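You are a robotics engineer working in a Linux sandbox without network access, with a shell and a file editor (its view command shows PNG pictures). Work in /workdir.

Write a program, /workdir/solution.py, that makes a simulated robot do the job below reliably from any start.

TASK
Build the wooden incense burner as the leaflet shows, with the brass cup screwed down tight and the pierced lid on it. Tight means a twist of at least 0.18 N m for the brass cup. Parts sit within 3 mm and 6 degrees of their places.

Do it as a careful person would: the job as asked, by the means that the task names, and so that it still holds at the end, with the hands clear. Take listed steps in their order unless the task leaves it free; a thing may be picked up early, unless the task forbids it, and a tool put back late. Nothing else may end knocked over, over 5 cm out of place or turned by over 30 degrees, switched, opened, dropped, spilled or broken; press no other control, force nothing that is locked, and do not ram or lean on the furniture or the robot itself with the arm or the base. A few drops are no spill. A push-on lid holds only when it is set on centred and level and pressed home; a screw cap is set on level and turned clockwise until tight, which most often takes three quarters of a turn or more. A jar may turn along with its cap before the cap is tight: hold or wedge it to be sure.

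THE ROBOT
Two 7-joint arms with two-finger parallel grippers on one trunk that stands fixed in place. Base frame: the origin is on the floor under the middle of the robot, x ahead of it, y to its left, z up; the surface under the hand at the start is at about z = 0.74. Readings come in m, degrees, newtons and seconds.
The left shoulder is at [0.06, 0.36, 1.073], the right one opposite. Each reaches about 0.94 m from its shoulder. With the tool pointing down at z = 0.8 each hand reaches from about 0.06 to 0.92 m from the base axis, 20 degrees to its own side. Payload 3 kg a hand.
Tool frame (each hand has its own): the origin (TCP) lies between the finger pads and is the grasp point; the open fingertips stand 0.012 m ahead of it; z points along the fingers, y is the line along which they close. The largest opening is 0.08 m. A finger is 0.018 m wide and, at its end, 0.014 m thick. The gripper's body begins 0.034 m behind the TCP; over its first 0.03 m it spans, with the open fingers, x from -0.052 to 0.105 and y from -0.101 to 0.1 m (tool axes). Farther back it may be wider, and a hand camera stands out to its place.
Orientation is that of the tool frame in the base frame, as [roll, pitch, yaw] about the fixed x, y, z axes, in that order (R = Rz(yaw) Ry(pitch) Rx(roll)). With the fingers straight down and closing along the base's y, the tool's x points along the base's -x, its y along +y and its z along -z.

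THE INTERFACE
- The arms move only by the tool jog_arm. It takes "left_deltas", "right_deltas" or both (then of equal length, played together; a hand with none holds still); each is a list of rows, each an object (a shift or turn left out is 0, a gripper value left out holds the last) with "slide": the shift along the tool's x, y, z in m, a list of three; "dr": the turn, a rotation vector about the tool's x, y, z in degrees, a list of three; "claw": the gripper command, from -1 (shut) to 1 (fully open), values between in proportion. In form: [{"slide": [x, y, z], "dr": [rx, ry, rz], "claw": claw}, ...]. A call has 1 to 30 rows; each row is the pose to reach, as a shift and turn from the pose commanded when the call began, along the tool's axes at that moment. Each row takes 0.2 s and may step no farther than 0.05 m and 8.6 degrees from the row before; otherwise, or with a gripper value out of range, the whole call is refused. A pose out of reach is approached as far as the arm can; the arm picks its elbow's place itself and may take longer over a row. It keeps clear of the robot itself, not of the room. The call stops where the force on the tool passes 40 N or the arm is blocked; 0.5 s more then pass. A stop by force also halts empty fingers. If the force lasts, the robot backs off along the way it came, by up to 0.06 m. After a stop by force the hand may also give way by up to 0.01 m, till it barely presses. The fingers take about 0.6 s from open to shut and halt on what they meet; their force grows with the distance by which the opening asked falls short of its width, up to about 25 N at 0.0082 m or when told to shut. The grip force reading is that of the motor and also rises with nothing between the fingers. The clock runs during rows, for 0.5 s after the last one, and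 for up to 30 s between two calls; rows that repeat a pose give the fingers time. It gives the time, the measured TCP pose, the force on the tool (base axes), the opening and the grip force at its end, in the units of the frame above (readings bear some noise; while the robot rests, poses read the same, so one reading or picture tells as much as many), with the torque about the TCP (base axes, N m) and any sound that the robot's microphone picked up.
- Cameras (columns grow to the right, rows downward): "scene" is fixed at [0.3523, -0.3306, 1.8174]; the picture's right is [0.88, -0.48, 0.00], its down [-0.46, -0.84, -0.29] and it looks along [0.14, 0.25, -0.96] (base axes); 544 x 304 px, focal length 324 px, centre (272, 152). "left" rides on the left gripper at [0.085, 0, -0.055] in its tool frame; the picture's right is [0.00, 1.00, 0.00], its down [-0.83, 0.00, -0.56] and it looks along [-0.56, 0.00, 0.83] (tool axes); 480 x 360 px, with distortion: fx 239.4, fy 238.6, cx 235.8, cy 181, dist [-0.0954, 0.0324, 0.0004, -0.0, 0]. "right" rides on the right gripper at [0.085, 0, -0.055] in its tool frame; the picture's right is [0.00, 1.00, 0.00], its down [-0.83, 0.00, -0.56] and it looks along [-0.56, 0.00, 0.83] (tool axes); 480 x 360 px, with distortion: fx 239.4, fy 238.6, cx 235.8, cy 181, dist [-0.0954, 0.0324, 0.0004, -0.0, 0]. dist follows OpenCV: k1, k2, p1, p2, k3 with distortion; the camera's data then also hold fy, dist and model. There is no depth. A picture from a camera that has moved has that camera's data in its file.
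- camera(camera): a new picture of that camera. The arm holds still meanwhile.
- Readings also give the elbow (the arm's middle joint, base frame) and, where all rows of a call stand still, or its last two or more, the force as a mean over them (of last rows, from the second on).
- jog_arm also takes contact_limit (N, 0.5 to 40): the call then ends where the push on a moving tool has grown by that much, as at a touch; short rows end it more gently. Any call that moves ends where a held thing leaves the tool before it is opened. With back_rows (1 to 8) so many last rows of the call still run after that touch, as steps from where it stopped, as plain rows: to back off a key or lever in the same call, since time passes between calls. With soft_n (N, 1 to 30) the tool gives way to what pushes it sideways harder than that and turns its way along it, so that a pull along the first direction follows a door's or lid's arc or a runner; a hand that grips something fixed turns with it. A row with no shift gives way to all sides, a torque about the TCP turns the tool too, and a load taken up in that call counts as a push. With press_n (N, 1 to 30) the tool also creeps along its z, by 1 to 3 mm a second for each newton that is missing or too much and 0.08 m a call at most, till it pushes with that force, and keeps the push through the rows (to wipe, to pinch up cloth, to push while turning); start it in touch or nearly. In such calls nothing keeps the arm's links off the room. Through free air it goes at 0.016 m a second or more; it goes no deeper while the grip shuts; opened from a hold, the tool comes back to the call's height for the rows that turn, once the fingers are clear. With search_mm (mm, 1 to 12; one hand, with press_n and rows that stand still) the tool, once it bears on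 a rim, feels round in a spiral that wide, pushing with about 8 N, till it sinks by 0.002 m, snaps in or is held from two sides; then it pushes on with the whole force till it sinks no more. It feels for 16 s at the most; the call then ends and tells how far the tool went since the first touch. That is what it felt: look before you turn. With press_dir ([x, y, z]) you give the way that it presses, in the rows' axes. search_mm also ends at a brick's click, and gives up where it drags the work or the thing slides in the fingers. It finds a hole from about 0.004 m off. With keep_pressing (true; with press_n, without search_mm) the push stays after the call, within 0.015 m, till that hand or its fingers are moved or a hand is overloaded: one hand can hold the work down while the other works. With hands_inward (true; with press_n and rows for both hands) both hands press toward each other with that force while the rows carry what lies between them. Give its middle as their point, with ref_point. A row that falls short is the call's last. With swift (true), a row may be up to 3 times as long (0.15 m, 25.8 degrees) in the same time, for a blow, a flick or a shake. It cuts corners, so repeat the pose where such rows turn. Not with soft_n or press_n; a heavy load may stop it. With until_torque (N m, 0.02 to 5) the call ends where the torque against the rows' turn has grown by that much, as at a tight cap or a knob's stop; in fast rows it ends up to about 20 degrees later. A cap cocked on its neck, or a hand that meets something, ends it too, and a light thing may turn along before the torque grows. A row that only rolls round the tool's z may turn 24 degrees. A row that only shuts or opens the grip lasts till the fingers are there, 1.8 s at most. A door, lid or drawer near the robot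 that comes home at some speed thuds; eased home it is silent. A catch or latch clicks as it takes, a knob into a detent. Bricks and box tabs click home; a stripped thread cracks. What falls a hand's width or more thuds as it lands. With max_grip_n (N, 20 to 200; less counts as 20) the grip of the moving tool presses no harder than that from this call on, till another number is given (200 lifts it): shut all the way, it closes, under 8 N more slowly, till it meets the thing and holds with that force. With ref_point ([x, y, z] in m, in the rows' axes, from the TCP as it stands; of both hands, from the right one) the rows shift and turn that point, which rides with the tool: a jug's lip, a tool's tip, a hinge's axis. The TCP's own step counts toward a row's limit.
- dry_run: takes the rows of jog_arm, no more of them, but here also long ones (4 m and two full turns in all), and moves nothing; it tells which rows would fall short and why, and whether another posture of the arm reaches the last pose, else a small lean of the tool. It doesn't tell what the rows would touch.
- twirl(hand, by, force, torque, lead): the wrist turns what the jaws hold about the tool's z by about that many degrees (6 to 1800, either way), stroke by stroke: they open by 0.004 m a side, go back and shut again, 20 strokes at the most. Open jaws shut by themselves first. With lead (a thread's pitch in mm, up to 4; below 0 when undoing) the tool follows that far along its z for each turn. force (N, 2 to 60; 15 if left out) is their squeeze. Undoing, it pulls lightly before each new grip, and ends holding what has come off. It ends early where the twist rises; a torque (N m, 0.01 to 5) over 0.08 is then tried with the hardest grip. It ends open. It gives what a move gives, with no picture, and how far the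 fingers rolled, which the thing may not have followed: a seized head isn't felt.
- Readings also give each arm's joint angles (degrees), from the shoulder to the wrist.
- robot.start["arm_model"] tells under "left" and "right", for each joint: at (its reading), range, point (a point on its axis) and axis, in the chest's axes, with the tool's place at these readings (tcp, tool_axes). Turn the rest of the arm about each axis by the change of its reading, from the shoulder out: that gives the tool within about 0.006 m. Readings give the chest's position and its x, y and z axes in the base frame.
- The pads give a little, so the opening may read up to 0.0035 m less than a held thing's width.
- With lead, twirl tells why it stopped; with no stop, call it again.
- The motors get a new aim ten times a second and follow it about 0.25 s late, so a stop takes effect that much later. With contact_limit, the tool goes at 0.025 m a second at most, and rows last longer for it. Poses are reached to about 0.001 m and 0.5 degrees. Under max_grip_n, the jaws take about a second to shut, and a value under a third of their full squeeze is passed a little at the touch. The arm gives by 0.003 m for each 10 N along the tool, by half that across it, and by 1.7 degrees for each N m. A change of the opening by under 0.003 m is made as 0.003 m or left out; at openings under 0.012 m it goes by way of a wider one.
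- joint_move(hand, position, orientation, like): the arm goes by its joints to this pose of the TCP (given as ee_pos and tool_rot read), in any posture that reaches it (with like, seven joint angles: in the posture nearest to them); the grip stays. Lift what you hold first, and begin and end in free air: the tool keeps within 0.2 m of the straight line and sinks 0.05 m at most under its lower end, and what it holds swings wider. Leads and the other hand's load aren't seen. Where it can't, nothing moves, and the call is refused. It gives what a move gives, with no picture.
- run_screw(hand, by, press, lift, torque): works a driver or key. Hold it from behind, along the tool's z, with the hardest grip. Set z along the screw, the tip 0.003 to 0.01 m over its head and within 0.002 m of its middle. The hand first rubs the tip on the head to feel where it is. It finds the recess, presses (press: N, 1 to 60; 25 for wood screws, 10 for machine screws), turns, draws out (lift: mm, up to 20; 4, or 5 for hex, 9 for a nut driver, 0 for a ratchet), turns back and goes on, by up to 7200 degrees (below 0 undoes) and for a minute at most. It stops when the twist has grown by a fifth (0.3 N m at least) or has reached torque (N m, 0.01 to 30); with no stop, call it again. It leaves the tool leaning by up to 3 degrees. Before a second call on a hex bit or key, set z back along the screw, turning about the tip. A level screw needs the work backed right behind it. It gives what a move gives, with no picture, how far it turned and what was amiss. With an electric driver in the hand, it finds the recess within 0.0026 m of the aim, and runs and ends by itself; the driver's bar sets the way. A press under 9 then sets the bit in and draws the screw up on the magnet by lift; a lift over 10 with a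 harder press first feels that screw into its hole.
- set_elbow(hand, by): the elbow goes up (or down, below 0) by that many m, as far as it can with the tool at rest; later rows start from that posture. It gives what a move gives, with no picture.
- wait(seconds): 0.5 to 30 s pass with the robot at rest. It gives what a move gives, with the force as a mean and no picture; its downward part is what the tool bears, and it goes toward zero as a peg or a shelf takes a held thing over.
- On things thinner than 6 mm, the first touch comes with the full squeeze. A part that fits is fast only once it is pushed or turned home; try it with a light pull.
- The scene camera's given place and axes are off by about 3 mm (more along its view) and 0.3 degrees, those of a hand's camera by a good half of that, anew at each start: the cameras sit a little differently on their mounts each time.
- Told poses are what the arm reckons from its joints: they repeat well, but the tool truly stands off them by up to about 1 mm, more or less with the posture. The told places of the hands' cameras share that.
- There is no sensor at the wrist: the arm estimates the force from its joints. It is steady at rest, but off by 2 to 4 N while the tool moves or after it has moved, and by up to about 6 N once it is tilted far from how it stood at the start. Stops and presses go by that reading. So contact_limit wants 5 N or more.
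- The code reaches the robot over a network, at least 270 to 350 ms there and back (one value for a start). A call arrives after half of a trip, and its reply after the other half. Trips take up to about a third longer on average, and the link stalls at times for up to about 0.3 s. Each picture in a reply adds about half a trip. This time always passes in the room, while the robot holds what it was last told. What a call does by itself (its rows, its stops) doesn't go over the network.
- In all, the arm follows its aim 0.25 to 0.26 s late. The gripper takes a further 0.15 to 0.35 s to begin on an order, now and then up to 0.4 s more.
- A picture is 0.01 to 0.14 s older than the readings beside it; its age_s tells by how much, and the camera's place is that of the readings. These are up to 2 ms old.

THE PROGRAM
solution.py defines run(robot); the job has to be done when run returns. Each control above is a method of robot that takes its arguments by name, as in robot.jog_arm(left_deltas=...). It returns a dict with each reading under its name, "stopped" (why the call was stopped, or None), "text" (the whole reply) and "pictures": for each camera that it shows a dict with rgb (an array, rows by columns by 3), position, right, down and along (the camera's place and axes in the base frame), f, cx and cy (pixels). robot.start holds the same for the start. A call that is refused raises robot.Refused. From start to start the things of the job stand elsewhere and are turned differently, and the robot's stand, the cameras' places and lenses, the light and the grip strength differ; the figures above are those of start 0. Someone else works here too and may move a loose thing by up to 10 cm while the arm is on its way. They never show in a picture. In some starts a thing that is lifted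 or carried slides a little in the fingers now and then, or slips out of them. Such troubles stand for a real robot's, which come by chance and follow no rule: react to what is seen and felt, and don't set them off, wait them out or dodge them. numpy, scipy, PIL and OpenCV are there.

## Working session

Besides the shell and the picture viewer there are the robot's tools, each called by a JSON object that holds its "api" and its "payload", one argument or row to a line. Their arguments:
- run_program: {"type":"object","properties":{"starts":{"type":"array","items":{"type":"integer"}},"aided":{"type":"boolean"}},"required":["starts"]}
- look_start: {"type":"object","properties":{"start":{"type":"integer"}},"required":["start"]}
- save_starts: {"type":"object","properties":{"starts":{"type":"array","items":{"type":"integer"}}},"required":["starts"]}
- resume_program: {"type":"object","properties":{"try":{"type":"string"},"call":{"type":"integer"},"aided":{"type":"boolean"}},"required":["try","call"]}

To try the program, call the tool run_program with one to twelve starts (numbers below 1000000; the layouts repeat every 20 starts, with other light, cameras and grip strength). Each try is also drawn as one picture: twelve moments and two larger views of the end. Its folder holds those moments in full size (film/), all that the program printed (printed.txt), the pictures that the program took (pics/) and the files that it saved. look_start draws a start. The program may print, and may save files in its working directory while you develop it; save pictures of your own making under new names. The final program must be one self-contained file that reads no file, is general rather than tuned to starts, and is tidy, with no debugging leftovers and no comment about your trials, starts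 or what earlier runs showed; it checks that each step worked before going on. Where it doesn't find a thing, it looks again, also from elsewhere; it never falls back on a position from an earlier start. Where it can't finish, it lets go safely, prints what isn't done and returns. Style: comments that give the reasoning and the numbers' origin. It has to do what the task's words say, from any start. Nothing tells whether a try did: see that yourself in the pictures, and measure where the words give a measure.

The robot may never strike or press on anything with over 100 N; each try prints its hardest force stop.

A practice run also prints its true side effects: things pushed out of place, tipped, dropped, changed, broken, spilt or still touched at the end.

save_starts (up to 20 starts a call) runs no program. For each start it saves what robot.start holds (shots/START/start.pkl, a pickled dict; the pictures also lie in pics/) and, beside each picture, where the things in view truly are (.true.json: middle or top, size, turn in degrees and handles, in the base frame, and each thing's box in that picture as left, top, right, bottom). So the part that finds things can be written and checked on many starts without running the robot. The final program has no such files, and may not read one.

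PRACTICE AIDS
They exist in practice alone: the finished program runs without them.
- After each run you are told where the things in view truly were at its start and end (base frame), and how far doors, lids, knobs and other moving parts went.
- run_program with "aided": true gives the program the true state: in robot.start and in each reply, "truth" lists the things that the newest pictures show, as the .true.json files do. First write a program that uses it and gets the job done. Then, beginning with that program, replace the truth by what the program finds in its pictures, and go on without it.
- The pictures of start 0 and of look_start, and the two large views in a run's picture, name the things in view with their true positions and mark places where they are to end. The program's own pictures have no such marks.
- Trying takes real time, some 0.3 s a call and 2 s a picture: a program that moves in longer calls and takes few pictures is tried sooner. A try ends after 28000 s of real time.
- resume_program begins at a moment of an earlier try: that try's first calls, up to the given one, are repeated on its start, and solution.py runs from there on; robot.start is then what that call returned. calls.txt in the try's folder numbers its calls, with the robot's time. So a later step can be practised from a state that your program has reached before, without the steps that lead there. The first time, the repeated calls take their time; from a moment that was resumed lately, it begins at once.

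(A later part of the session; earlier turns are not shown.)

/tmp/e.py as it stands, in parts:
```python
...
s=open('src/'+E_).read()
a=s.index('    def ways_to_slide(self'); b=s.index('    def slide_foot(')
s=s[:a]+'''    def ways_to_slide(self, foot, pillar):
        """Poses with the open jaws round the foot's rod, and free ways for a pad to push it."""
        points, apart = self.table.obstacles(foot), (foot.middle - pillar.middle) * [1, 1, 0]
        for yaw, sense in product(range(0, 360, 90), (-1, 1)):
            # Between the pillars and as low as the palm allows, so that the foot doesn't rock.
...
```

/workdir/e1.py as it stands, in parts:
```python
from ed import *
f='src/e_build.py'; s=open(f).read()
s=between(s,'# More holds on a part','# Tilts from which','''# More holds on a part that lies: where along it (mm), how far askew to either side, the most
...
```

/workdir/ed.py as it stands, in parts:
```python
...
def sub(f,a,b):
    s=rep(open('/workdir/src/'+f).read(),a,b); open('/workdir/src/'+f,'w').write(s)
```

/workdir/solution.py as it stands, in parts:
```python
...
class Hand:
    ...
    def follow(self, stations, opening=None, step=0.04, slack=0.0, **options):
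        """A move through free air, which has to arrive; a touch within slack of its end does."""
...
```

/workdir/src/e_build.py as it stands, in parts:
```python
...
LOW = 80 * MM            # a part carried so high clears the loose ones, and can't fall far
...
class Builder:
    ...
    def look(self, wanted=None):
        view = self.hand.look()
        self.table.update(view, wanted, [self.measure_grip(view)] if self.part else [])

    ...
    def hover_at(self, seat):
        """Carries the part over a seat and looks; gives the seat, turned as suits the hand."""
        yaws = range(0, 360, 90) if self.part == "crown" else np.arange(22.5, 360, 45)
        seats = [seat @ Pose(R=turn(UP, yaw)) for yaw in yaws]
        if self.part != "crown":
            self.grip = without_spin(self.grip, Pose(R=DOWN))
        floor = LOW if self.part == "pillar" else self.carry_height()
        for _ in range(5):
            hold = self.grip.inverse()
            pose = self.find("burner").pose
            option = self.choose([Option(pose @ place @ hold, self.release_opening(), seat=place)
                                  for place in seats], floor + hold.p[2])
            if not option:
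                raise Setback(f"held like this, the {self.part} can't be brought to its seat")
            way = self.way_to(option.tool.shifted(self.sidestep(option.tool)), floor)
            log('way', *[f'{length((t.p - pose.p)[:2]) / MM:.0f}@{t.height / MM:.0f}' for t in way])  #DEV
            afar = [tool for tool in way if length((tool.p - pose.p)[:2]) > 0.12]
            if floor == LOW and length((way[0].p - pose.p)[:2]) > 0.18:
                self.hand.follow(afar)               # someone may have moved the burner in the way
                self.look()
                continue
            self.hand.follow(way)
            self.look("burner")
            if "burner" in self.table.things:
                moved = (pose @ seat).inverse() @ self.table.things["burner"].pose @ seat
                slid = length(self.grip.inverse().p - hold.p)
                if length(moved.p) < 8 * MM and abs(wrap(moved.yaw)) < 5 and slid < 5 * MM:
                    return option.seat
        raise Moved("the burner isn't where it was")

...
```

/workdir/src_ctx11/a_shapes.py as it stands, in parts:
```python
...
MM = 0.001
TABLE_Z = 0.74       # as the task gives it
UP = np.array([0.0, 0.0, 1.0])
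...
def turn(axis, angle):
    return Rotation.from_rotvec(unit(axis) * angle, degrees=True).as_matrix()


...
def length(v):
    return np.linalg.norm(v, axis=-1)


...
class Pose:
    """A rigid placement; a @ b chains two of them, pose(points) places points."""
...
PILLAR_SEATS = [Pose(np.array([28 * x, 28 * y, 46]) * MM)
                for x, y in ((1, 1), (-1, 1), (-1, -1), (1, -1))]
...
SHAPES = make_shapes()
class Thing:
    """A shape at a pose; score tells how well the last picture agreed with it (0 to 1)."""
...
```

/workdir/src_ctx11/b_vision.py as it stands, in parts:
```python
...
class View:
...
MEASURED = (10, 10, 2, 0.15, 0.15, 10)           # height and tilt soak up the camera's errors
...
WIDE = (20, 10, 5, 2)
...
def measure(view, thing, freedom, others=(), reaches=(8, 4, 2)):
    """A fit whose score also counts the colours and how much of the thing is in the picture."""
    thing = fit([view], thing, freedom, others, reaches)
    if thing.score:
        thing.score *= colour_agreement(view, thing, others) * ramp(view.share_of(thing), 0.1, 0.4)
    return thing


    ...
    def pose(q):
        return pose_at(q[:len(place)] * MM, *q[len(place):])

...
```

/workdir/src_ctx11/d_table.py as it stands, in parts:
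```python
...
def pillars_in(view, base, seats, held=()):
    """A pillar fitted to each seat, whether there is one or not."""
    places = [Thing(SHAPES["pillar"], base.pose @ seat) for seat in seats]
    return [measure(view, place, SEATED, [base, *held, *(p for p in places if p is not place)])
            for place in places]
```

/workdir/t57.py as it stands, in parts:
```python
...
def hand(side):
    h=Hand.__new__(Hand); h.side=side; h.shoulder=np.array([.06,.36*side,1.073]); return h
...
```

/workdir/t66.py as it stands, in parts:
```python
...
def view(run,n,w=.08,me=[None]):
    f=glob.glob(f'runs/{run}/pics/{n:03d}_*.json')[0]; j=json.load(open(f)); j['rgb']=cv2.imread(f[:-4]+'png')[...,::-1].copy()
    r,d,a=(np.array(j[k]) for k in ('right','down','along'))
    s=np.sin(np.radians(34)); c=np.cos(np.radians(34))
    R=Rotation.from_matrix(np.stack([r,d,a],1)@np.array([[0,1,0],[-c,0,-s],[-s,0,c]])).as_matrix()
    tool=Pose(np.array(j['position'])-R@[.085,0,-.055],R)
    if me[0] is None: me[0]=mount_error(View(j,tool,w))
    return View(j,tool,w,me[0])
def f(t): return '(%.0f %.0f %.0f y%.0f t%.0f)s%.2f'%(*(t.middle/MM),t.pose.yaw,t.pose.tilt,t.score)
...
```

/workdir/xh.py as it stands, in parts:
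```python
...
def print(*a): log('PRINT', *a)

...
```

View /workdir/v/a.png

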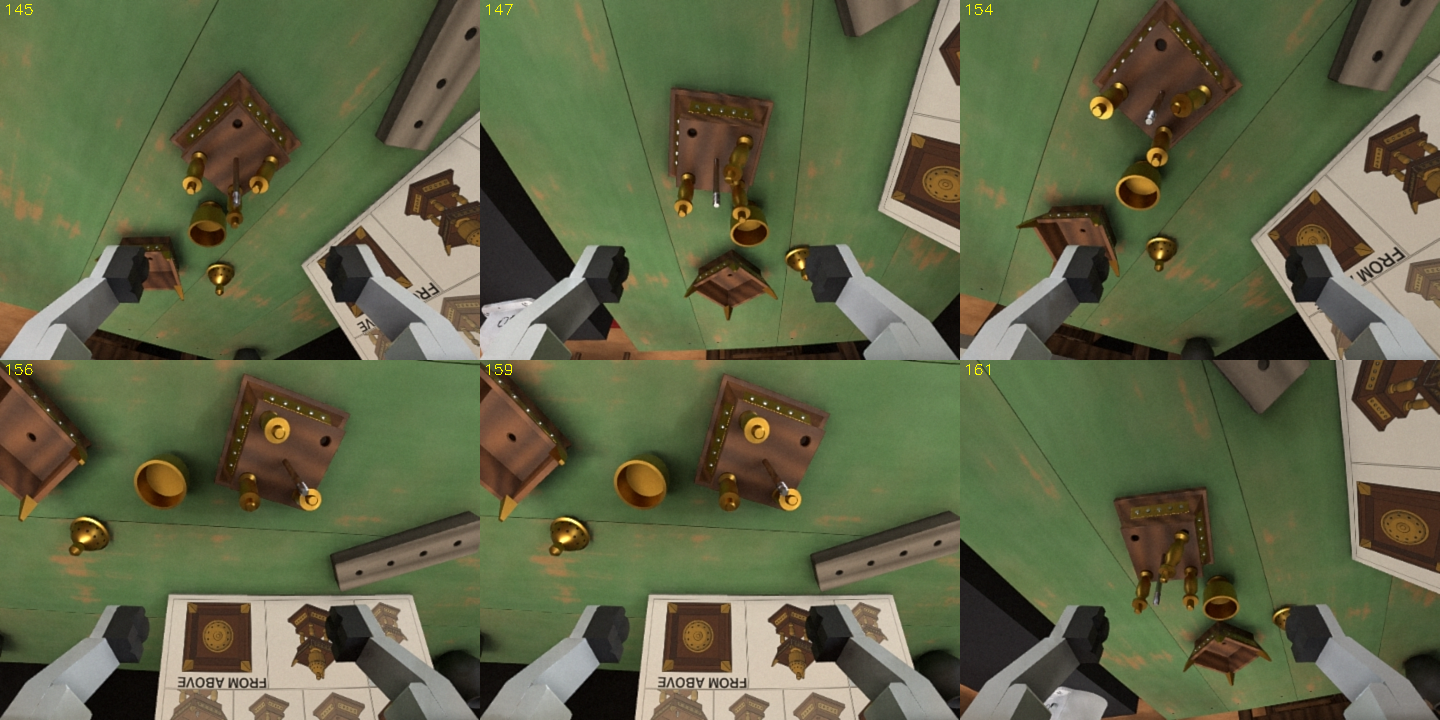

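```bash
cd /workdir && python - <<'E'
import cv2,glob,numpy as np
out=[]
for n,(x,y) in ((147,(240,150)),(154,(205,90)),(161,(205,185)),(163,(230,150))):
    im=cv2.imread(glob.glob(f'runs/096_start712/pics/{n:03d}_*.png')[0])
    out.append(cv2.resize(im[max(y-90,0):max(y-90,0)+180,x-90:x+90],None,fx=2.5,fy=2.5,interpolation=cv2.INTER_CUBIC))
cv2.imwrite('v/a.png',np.hstack(out))
E
cat runs/096_start712/printed.txt
```

```text
Setback: the part slipped out of the fingers.
Setback: the part slipped out of the fingers.
Setback: the pillar isn't where it seemed to be.
Setback: the pillar is nowhere to be seen.
Setback: the pillar is nowhere to be seen.
Setback: the pillar is nowhere to be seen.
Setback: the pillar is nowhere to be seen.
Setback: the pillar is nowhere to be seen.
Setback: the pillar is nowhere to be seen.
Setback: the pillar is nowhere to be seen.
Setback: the pillar is nowhere to be seen.
Setback: the pillar is nowhere to be seen.
Setback: the pillar is nowhere to be seen.
Setback: the pillar is nowhere to be seen.
Setback: the pillar is nowhere to be seen.
Setback: the pillar is nowhere to be seen.
Setback: the pillar is nowhere to be seen.
Setback: the pillar is nowhere to be seen.
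Not done: pillar, crown, cup, screwing, lid.
```

View /workdir/v/a.png

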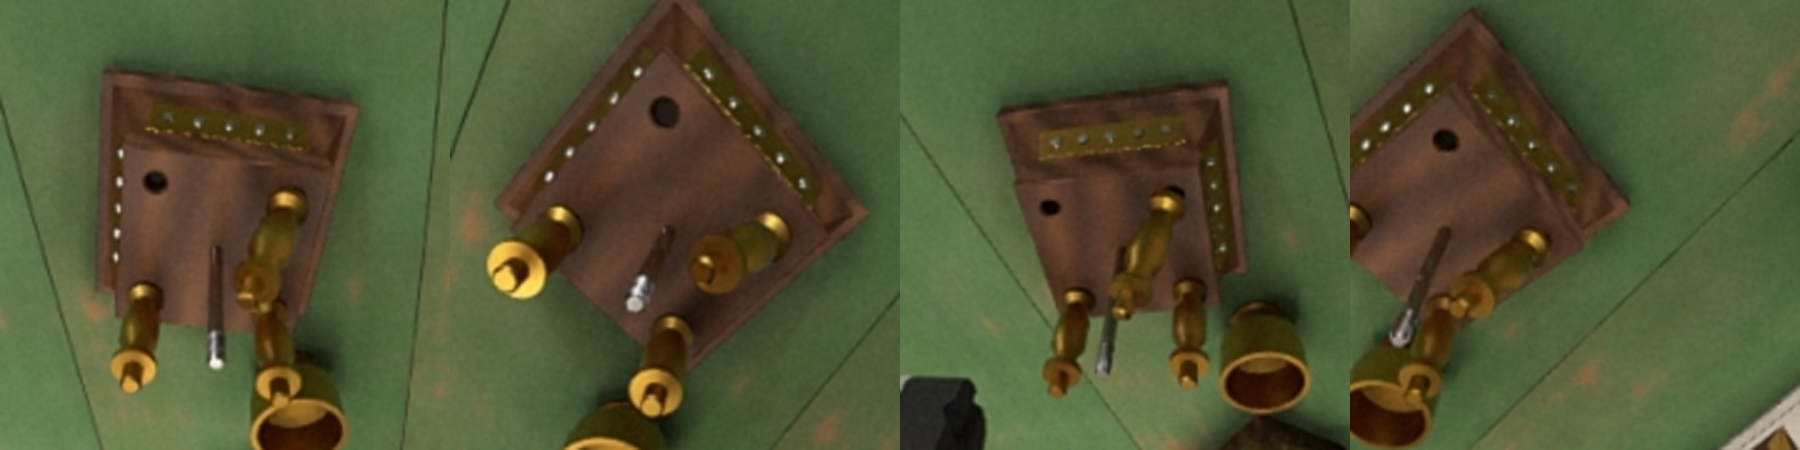

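```bash
cd /workdir; cat > t67.py <<'E'
from t66 import *
run='096_start712'; view(run,152)
foot=Pose([.531,.078,TABLE_Z],turn(UP,77))
print([foot(s.p).round(3)[:2] for s in PILLAR_SEATS])
for n in (145,147,149,159,161,163):
    v=view(run,n); ft=measure(v,Thing(SHAPES['uncounted foot'],foot),MEASURED,[],WIDE)
    ps=pillars_in(v,Thing(SHAPES['foot'],ft.pose),PILLAR_SEATS)
    print(n,f(ft),[(round(p.score,2),round(length(p.pose.p-ft.pose(s.p))/MM,1)) for p,s in zip(ps,PILLAR_SEATS)])
E
python t67.py
```

```text
[array([0.51 , 0.112]), array([0.497, 0.057]), array([0.552, 0.044]), array([0.565, 0.099])]
145 (532 77 806 y77 t0)s0.82 [(np.float64(0.02), np.float64(3.4)), (np.float64(0.87), np.float64(0.4)), (np.float64(0.63), np.float64(0.6)), (np.float64(0.08), np.float64(3.8))]
147 (531 77 807 y77 t0)s0.75 [(np.float64(0.02), np.float64(4.1)), (np.float64(0.8), np.float64(0.3)), (np.float64(0.43), np.float64(0.9)), (np.float64(0.17), np.float64(5.2))]
149 (532 77 806 y77 t0)s0.74 [(np.float64(0.05), np.float64(4.2)), (np.float64(0.61), np.float64(0.2)), (np.float64(0.7), np.float64(0.6)), (np.float64(0.1), np.float64(1.2))]
159 (532 78 807 y77 t0)s0.84 [(np.float64(0.0), np.float64(3.9)), (np.float64(0.85), np.float64(0.8)), (np.float64(0.7), np.float64(0.4)), (np.float64(0.07), np.float64(4.0))]
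161 (530 77 805 y77 t0)s0.78 [(np.float64(0.0), np.float64(3.1)), (np.float64(0.7), np.float64(1.1)), (np.float64(0.79), np.float64(1.2)), (np.float64(0.19), np.float64(3.3))]
163 (532 77 807 y77 t0)s0.74 [(np.float64(0.01), np.float64(3.9)), (np.float64(0.85), np.float64(0.5)), (np.float64(0.49), np.float64(0.7)), (np.float64(0.08), np.float64(5.0))]
```

```bash
cd /workdir && PYTHONPATH=. python - <<'E'
from ed import sub
sub('e_build.py', """            self.hand.follow(way)
            self.look("burner")
""", """            # At 40 mm a second: a pillar that slips at speed can glance far off the foot's edge.
            self.hand.follow(way, step=9 * MM if floor == LOW else 0.04)
            self.look("burner")
""")
E
./build.sh final; awk 'length>100' solution.py; grep -n -i "log(\|DEV\|truth\|open(" solution.py; python names.py | tail -5; diff solution.py solution_final_v5.py; cp solution.py solution_final_v6.py; cp -r src src_ctx12; md5sum solution.py
```

```text
2103 solution.py
unused {'run'}
1779,1780c1779
<             # At 40 mm a second: a pillar that slips at speed can glance far off the foot's edge.
<             self.hand.follow(way, step=9 * MM if floor == LOW else 0.04)
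---
>             self.hand.follow(way)
7b0d7f8fe7efef6f201ead1e81aa20f2  solution.py
```

{"api": "run_program", "payload": {
  "starts": [700,701,702,703,704,705,706,707,708,709]
}}

```text
start 700: the program ran to its end; ended at 559 s after 359 calls; force stops 0; side effects: none; picture: runs/102_start700/film.png
truly, at the start (base frame, m): burner foot middle [0.532, -0.096, 0.806], turned 93.0 degrees; brass pillar middle [0.559, 0.22, 0.791], turned -124.0 degrees; brass pillar middle [0.533, 0.182, 0.791], turned -124.0 degrees; brass pillar middle [0.508, 0.144, 0.791], turned -124.0 degrees; brass pillar middle [0.482, 0.106, 0.791], turned -124.0 degrees; burner crown middle [0.663, -0.283, 0.77], turned -142.0 degrees; pierced lid middle [0.436, -0.282, 0.766], turned -97.0 degrees; brass cup middle [0.577, -0.483, 0.766], turned 106.0 degrees; pillar rack middle [0.52, 0.163, 0.753], turned -124.0 degrees; leaflet middle [0.872, 0.051, 0.873], turned -85.0 degrees
truly, at the end (base frame, m): burner foot middle [0.534, -0.091, 0.806], turned 89.0 degrees; brass pillar middle [0.507, -0.062, 0.821], turned -123.0 degrees; brass pillar middle [0.505, -0.118, 0.821], turned -168.0 degrees; brass pillar middle [0.561, -0.119, 0.821], turned -123.0 degrees; brass pillar middle [0.562, -0.063, 0.821], turned -167.0 degrees; burner crown middle [0.534, -0.09, 0.876], turned 179.0 degrees; pierced lid middle [0.534, -0.09, 0.932], turned -98.0 degrees; brass cup middle [0.534, -0.091, 0.887], turned 147.0 degrees
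Setback: the lid isn't where it was.
The incense burner is built.

start 701: the program ran to its end; ended at 643 s after 393 calls; force stops 0; side effects: none; picture: runs/102_start701/film.png
truly, at the start (base frame, m): burner foot middle [0.652, 0.058, 0.806], turned 19.0 degrees; brass pillar middle [0.536, 0.351, 0.791], turned -80.0 degrees; brass pillar middle [0.544, 0.306, 0.791], turned -80.0 degrees; brass pillar middle [0.552, 0.261, 0.791], turned -80.0 degrees; brass pillar middle [0.56, 0.215, 0.791], turned -80.0 degrees; burner crown middle [0.593, -0.21, 0.77], turned -70.0 degrees; pierced lid middle [0.636, -0.336, 0.766], turned -69.0 degrees; brass cup middle [0.637, -0.423, 0.766], turned -58.0 degrees; pillar rack middle [0.548, 0.283, 0.753], turned -80.0 degrees
truly, at the end (base frame, m): burner foot middle [0.659, 0.055, 0.806], turned 1.0 degrees; brass pillar middle [0.631, 0.082, 0.821], turned -122.0 degrees; brass pillar middle [0.633, 0.027, 0.821], turned 155.0 degrees; brass pillar middle [0.688, 0.028, 0.821], turned -122.0 degrees; burner crown middle [0.66, 0.055, 0.876], turned 1.0 degrees; pierced lid middle [0.66, 0.055, 0.932], turned -62.0 degrees; brass cup middle [0.659, 0.055, 0.887], turned -85.0 degrees; pillar rack middle [0.548, 0.283, 0.753], turned -80.0 degrees
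Setback: the pillar has slid in the fingers.
The incense burner is built.

start 702: the program ran to its end; ended at 518 s after 339 calls; force stops 0; side effects: none; picture: runs/102_start702/film.png
truly, at the start (base frame, m): burner foot middle [0.642, 0.001, 0.806], turned 160.0 degrees; brass pillar middle [0.639, 0.33, 0.791], turned -99.0 degrees; brass pillar middle [0.632, 0.284, 0.791], turned -99.0 degrees; brass pillar middle [0.624, 0.239, 0.791], turned -99.0 degrees; brass pillar middle [0.617, 0.193, 0.791], turned -99.0 degrees; burner crown middle [0.388, -0.008, 0.77], turned 9.0 degrees; pierced lid middle [0.628, -0.382, 0.766], turned -83.0 degrees; brass cup middle [0.64, -0.239, 0.766], turned -143.0 degrees; pillar rack middle [0.628, 0.261, 0.753], turned -99.0 degrees; leaflet middle [0.874, -0.093, 0.873], turned -90.0 degrees
truly, at the end (base frame, m): burner foot middle [0.642, 0.002, 0.806], turned 157.0 degrees; brass pillar middle [0.657, -0.034, 0.821], turned -145.0 degrees; brass pillar middle [0.628, 0.039, 0.821], turned -100.0 degrees; brass pillar middle [0.606, -0.012, 0.821], turned 175.0 degrees; burner crown middle [0.643, 0.002, 0.876], turned 67.0 degrees; pierced lid middle [0.643, 0.003, 0.932], turned -104.0 degrees; brass cup middle [0.642, 0.002, 0.887], turned -154.0 degrees; pillar rack middle [0.628, 0.261, 0.753], turned -99.0 degrees
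The incense burner is built.

start 703: the program ran to its end; ended at 578 s after 369 calls; force stops 0; side effects: none; picture: runs/102_start703/film.png
truly, at the start (base frame, m): burner foot middle [0.53, -0.019, 0.806], turned 80.0 degrees; brass pillar middle [0.677, 0.256, 0.791], turned -97.0 degrees; brass pillar middle [0.671, 0.21, 0.791], turned -97.0 degrees; brass pillar middle [0.665, 0.165, 0.791], turned -97.0 degrees; brass pillar middle [0.659, 0.119, 0.791], turned -97.0 degrees; burner crown middle [0.596, -0.21, 0.77], turned 45.0 degrees; pierced lid middle [0.74, -0.434, 0.766], turned -55.0 degrees; brass cup middle [0.599, -0.346, 0.766], turned -167.0 degrees; pillar rack middle [0.668, 0.187, 0.753], turned -97.0 degrees; leaflet middle [0.914, -0.02, 0.873], turned -87.0 degrees
truly, at the end (base frame, m): burner foot middle [0.534, -0.014, 0.806], turned 75.0 degrees; brass pillar middle [0.514, 0.02, 0.821], turned -92.0 degrees; brass pillar middle [0.499, -0.033, 0.821], turned -43.0 degrees; brass pillar middle [0.568, 0.006, 0.821], turned -137.0 degrees; brass pillar middle [0.554, -0.048, 0.821], turned -143.0 degrees; burner crown middle [0.534, -0.013, 0.876], turned 74.0 degrees; pierced lid middle [0.534, -0.014, 0.932], turned -90.0 degrees; brass cup middle [0.534, -0.014, 0.887], turned -169.0 degrees
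The incense burner is built.

start 704: the program ran to its end; ended at 547 s after 347 calls; force stops 0; side effects: none; picture: runs/102_start704/film.png
truly, at the start (base frame, m): burner foot middle [0.627, 0.072, 0.806], turned 21.0 degrees; brass pillar middle [0.532, 0.339, 0.791], turned -82.0 degrees; brass pillar middle [0.538, 0.294, 0.791], turned -82.0 degrees; brass pillar middle [0.545, 0.248, 0.791], turned -82.0 degrees; brass pillar middle [0.552, 0.203, 0.791], turned -82.0 degrees; burner crown middle [0.649, -0.152, 0.77], turned 97.0 degrees; pierced lid middle [0.402, -0.091, 0.766], turned 109.0 degrees; brass cup middle [0.654, -0.32, 0.766], turned -40.0 degrees; pillar rack middle [0.542, 0.271, 0.753], turned -82.0 degrees
truly, at the end (base frame, m): burner foot middle [0.633, 0.076, 0.806], turned 15.0 degrees; burner crown middle [0.634, 0.076, 0.876], turned 105.0 degrees; pierced lid middle [0.634, 0.075, 0.932], turned 74.0 degrees; brass cup middle [0.633, 0.076, 0.887], turned -48.0 degrees; pillar rack middle [0.542, 0.271, 0.753], turned -82.0 degrees
The incense burner is built.

start 705: the program ran to its end; ended at 577 s after 368 calls; force stops 0; side effects: none; picture: runs/102_start705/film.png
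truly, at the start (base frame, m): burner foot middle [0.52, 0.033, 0.806], turned 152.0 degrees; brass pillar middle [0.66, 0.332, 0.791], turned -94.0 degrees; brass pillar middle [0.656, 0.286, 0.791], turned -94.0 degrees; brass pillar middle [0.653, 0.24, 0.791], turned -94.0 degrees; brass pillar middle [0.65, 0.194, 0.791], turned -94.0 degrees; burner crown middle [0.636, -0.223, 0.77], turned 86.0 degrees; pierced lid middle [0.66, -0.098, 0.766], turned 96.0 degrees; brass cup middle [0.649, 0.042, 0.766], turned 94.0 degrees; pillar rack middle [0.655, 0.263, 0.753], turned -94.0 degrees; clay pot middle [0.89, -0.42, 0.786], turned -90.0 degrees
truly, at the end (base frame, m): burner foot middle [0.521, 0.031, 0.806], turned 143.0 degrees; brass pillar middle [0.483, 0.025, 0.821], turned -69.0 degrees; brass pillar middle [0.527, -0.008, 0.821], turned -115.0 degrees; burner crown middle [0.521, 0.031, 0.876], turned 143.0 degrees; pierced lid middle [0.522, 0.031, 0.932], turned 78.0 degrees; brass cup middle [0.521, 0.031, 0.887], turned 147.0 degrees; pillar rack middle [0.655, 0.263, 0.753], turned -94.0 degrees
The incense burner is built.

start 706: the program ran to its end; ended at 599 s after 373 calls; force stops 0; side effects: none; picture: runs/102_start706/film.png
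truly, at the start (base frame, m): burner foot middle [0.489, 0.129, 0.806], turned 159.0 degrees; brass pillar middle [0.643, 0.403, 0.791], turned -91.0 degrees; brass pillar middle [0.642, 0.357, 0.791], turned -91.0 degrees; brass pillar middle [0.641, 0.311, 0.791], turned -91.0 degrees; brass pillar middle [0.64, 0.265, 0.791], turned -91.0 degrees; burner crown middle [0.578, -0.109, 0.77], turned 136.0 degrees; pierced lid middle [0.434, -0.281, 0.766], turned 33.0 degrees; brass cup middle [0.753, -0.148, 0.766], turned -170.0 degrees; pillar rack middle [0.642, 0.334, 0.753], turned -91.0 degrees; leaflet middle [0.869, 0.149, 0.873], turned -104.0 degrees
truly, at the end (base frame, m): burner foot middle [0.49, 0.13, 0.806], turned 142.0 degrees; brass pillar middle [0.485, 0.169, 0.821], turned -115.0 degrees; brass pillar middle [0.451, 0.125, 0.821], turned -70.0 degrees; brass pillar middle [0.529, 0.135, 0.821], turned -116.0 degrees; brass pillar middle [0.495, 0.091, 0.821], turned -116.0 degrees; burner crown middle [0.49, 0.13, 0.876], turned 142.0 degrees; pierced lid middle [0.49, 0.131, 0.932], turned 18.0 degrees; brass cup middle [0.49, 0.13, 0.887], turned 155.0 degrees; pillar rack middle [0.642, 0.334, 0.753], turned -91.0 degrees
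Setback: the crown isn't where it was.
The incense burner is built.

start 707: the program ran to its end; ended at 570 s after 363 calls; force stops 0; side effects: none; picture: runs/102_start707/film.png
truly, at the start (base frame, m): burner foot middle [0.531, 0.045, 0.806], turned 3.0 degrees; brass pillar middle [0.685, 0.344, 0.791], turned -98.0 degrees; brass pillar middle [0.679, 0.299, 0.791], turned -98.0 degrees; brass pillar middle [0.673, 0.253, 0.791], turned -98.0 degrees; brass pillar middle [0.667, 0.208, 0.791], turned -98.0 degrees; burner crown middle [0.573, -0.17, 0.77], turned 145.0 degrees; pierced lid middle [0.792, -0.332, 0.766], turned 12.0 degrees; brass cup middle [0.708, -0.193, 0.766], turned 121.0 degrees; pillar rack middle [0.676, 0.276, 0.753], turned -98.0 degrees; leaflet middle [0.899, -0.041, 0.873], turned -91.0 degrees
truly, at the end (base frame, m): burner foot middle [0.53, 0.053, 0.806], turned -15.0 degrees; brass pillar middle [0.51, 0.087, 0.821], turned -94.0 degrees; brass pillar middle [0.495, 0.033, 0.821], turned -179.0 degrees; brass pillar middle [0.564, 0.072, 0.821], turned -138.0 degrees; brass pillar middle [0.549, 0.018, 0.821], turned -138.0 degrees; burner crown middle [0.53, 0.053, 0.876], turned 164.0 degrees; pierced lid middle [0.531, 0.053, 0.932], turned -7.0 degrees; brass cup middle [0.53, 0.053, 0.887], turned 117.0 degrees; pillar rack middle [0.676, 0.276, 0.753], turned -98.0 degrees
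Setback: the lid isn't where it was.
The incense burner is built.

start 708: the program ran to its end; ended at 645 s after 388 calls; force stops 0; side effects: none; picture: runs/102_start708/film.png
truly, at the start (base frame, m): burner foot middle [0.675, -0.105, 0.806], turned 79.0 degrees; brass pillar middle [0.649, 0.15, 0.791], turned -125.0 degrees; brass pillar middle [0.622, 0.112, 0.791], turned -125.0 degrees; brass pillar middle [0.596, 0.074, 0.791], turned -125.0 degrees; brass pillar middle [0.57, 0.036, 0.791], turned -125.0 degrees; burner crown middle [0.434, -0.174, 0.77], turned 124.0 degrees; pierced lid middle [0.557, -0.491, 0.766], turned -58.0 degrees; brass cup middle [0.706, -0.266, 0.766], turned -131.0 degrees; pillar rack middle [0.609, 0.093, 0.753], turned -125.0 degrees; leaflet middle [0.874, -0.063, 0.873], turned -85.0 degrees
truly, at the end (base frame, m): burner foot middle [0.675, -0.098, 0.806], turned 74.0 degrees; brass pillar middle [0.64, -0.117, 0.821], turned -49.0 degrees; brass pillar middle [0.656, -0.063, 0.821], turned -39.0 degrees; brass pillar middle [0.694, -0.133, 0.821], turned -84.0 degrees; brass pillar middle [0.71, -0.078, 0.821], turned 177.0 degrees; burner crown middle [0.675, -0.097, 0.876], turned 73.0 degrees; pierced lid middle [0.675, -0.097, 0.932], turned -78.0 degrees; brass cup middle [0.675, -0.098, 0.887], turned -167.0 degrees
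Setback: the pillar has slid in the fingers.
The incense burner is built.

start 709: the program ran to its end; ended at 547 s after 354 calls; force stops 0; side effects: none; picture: runs/102_start709/film.png
truly, at the start (base frame, m): burner foot middle [0.383, -0.058, 0.806], turned -105.0 degrees; brass pillar middle [0.553, 0.338, 0.791], turned -82.0 degrees; brass pillar middle [0.559, 0.292, 0.791], turned -82.0 degrees; brass pillar middle [0.566, 0.247, 0.791], turned -82.0 degrees; brass pillar middle [0.572, 0.201, 0.791], turned -82.0 degrees; burner crown middle [0.607, -0.112, 0.77], turned -75.0 degrees; pierced lid middle [0.616, -0.365, 0.766], turned 155.0 degrees; brass cup middle [0.524, -0.257, 0.766], turned -77.0 degrees; pillar rack middle [0.562, 0.269, 0.753], turned -82.0 degrees; leaflet middle [0.811, -0.033, 0.873], turned -85.0 degrees
truly, at the end (base frame, m): burner foot middle [0.388, -0.048, 0.806], turned -119.0 degrees; brass pillar middle [0.378, -0.011, 0.821], turned -106.0 degrees; brass pillar middle [0.35, -0.059, 0.821], turned 164.0 degrees; brass pillar middle [0.426, -0.038, 0.821], turned -152.0 degrees; brass pillar middle [0.399, -0.086, 0.821], turned -151.0 degrees; burner crown middle [0.389, -0.048, 0.876], turned -30.0 degrees; pierced lid middle [0.389, -0.048, 0.932], turned 166.0 degrees; brass cup middle [0.388, -0.048, 0.887], turned -104.0 degrees; pillar rack middle [0.562, 0.269, 0.753], turned -82.0 degrees
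The incense burner is built.
```

```bash
cd /workdir; ls runs/102_start704 runs/102_start704/film; python - <<'E'
import cv2,glob,numpy as np
rows=[]
for s in (701,702,704,705):
    fs=sorted(glob.glob(f'runs/102_start{s}/pics/*.png'))
    sel=[fs[i] for i in (int(len(fs)*.5),int(len(fs)*.58),-7,-1)]
    ims=[]
    for f in sel:
        im=cv2.resize(cv2.imread(f),(480,360)); cv2.putText(im,f'{s} '+f.split('/')[-1][:3],(4,16),0,.55,(0,255,255),1); ims.append(im)
    rows.append(np.hstack(ims))
cv2.imwrite('v/a.png',np.vstack(rows))
E
```

```text
runs/102_start704:
calls.txt
film
film.png
pics
printed.txt
solution.py

runs/102_start704/film:
00_0s.png
01_27s.png
02_58s.png
03_84s.png
04_109s.png
05_137s.png
06_183s.png
07_226s.png
08_280s.png
09_350s.png
10_457s.png
11_547s.png
```

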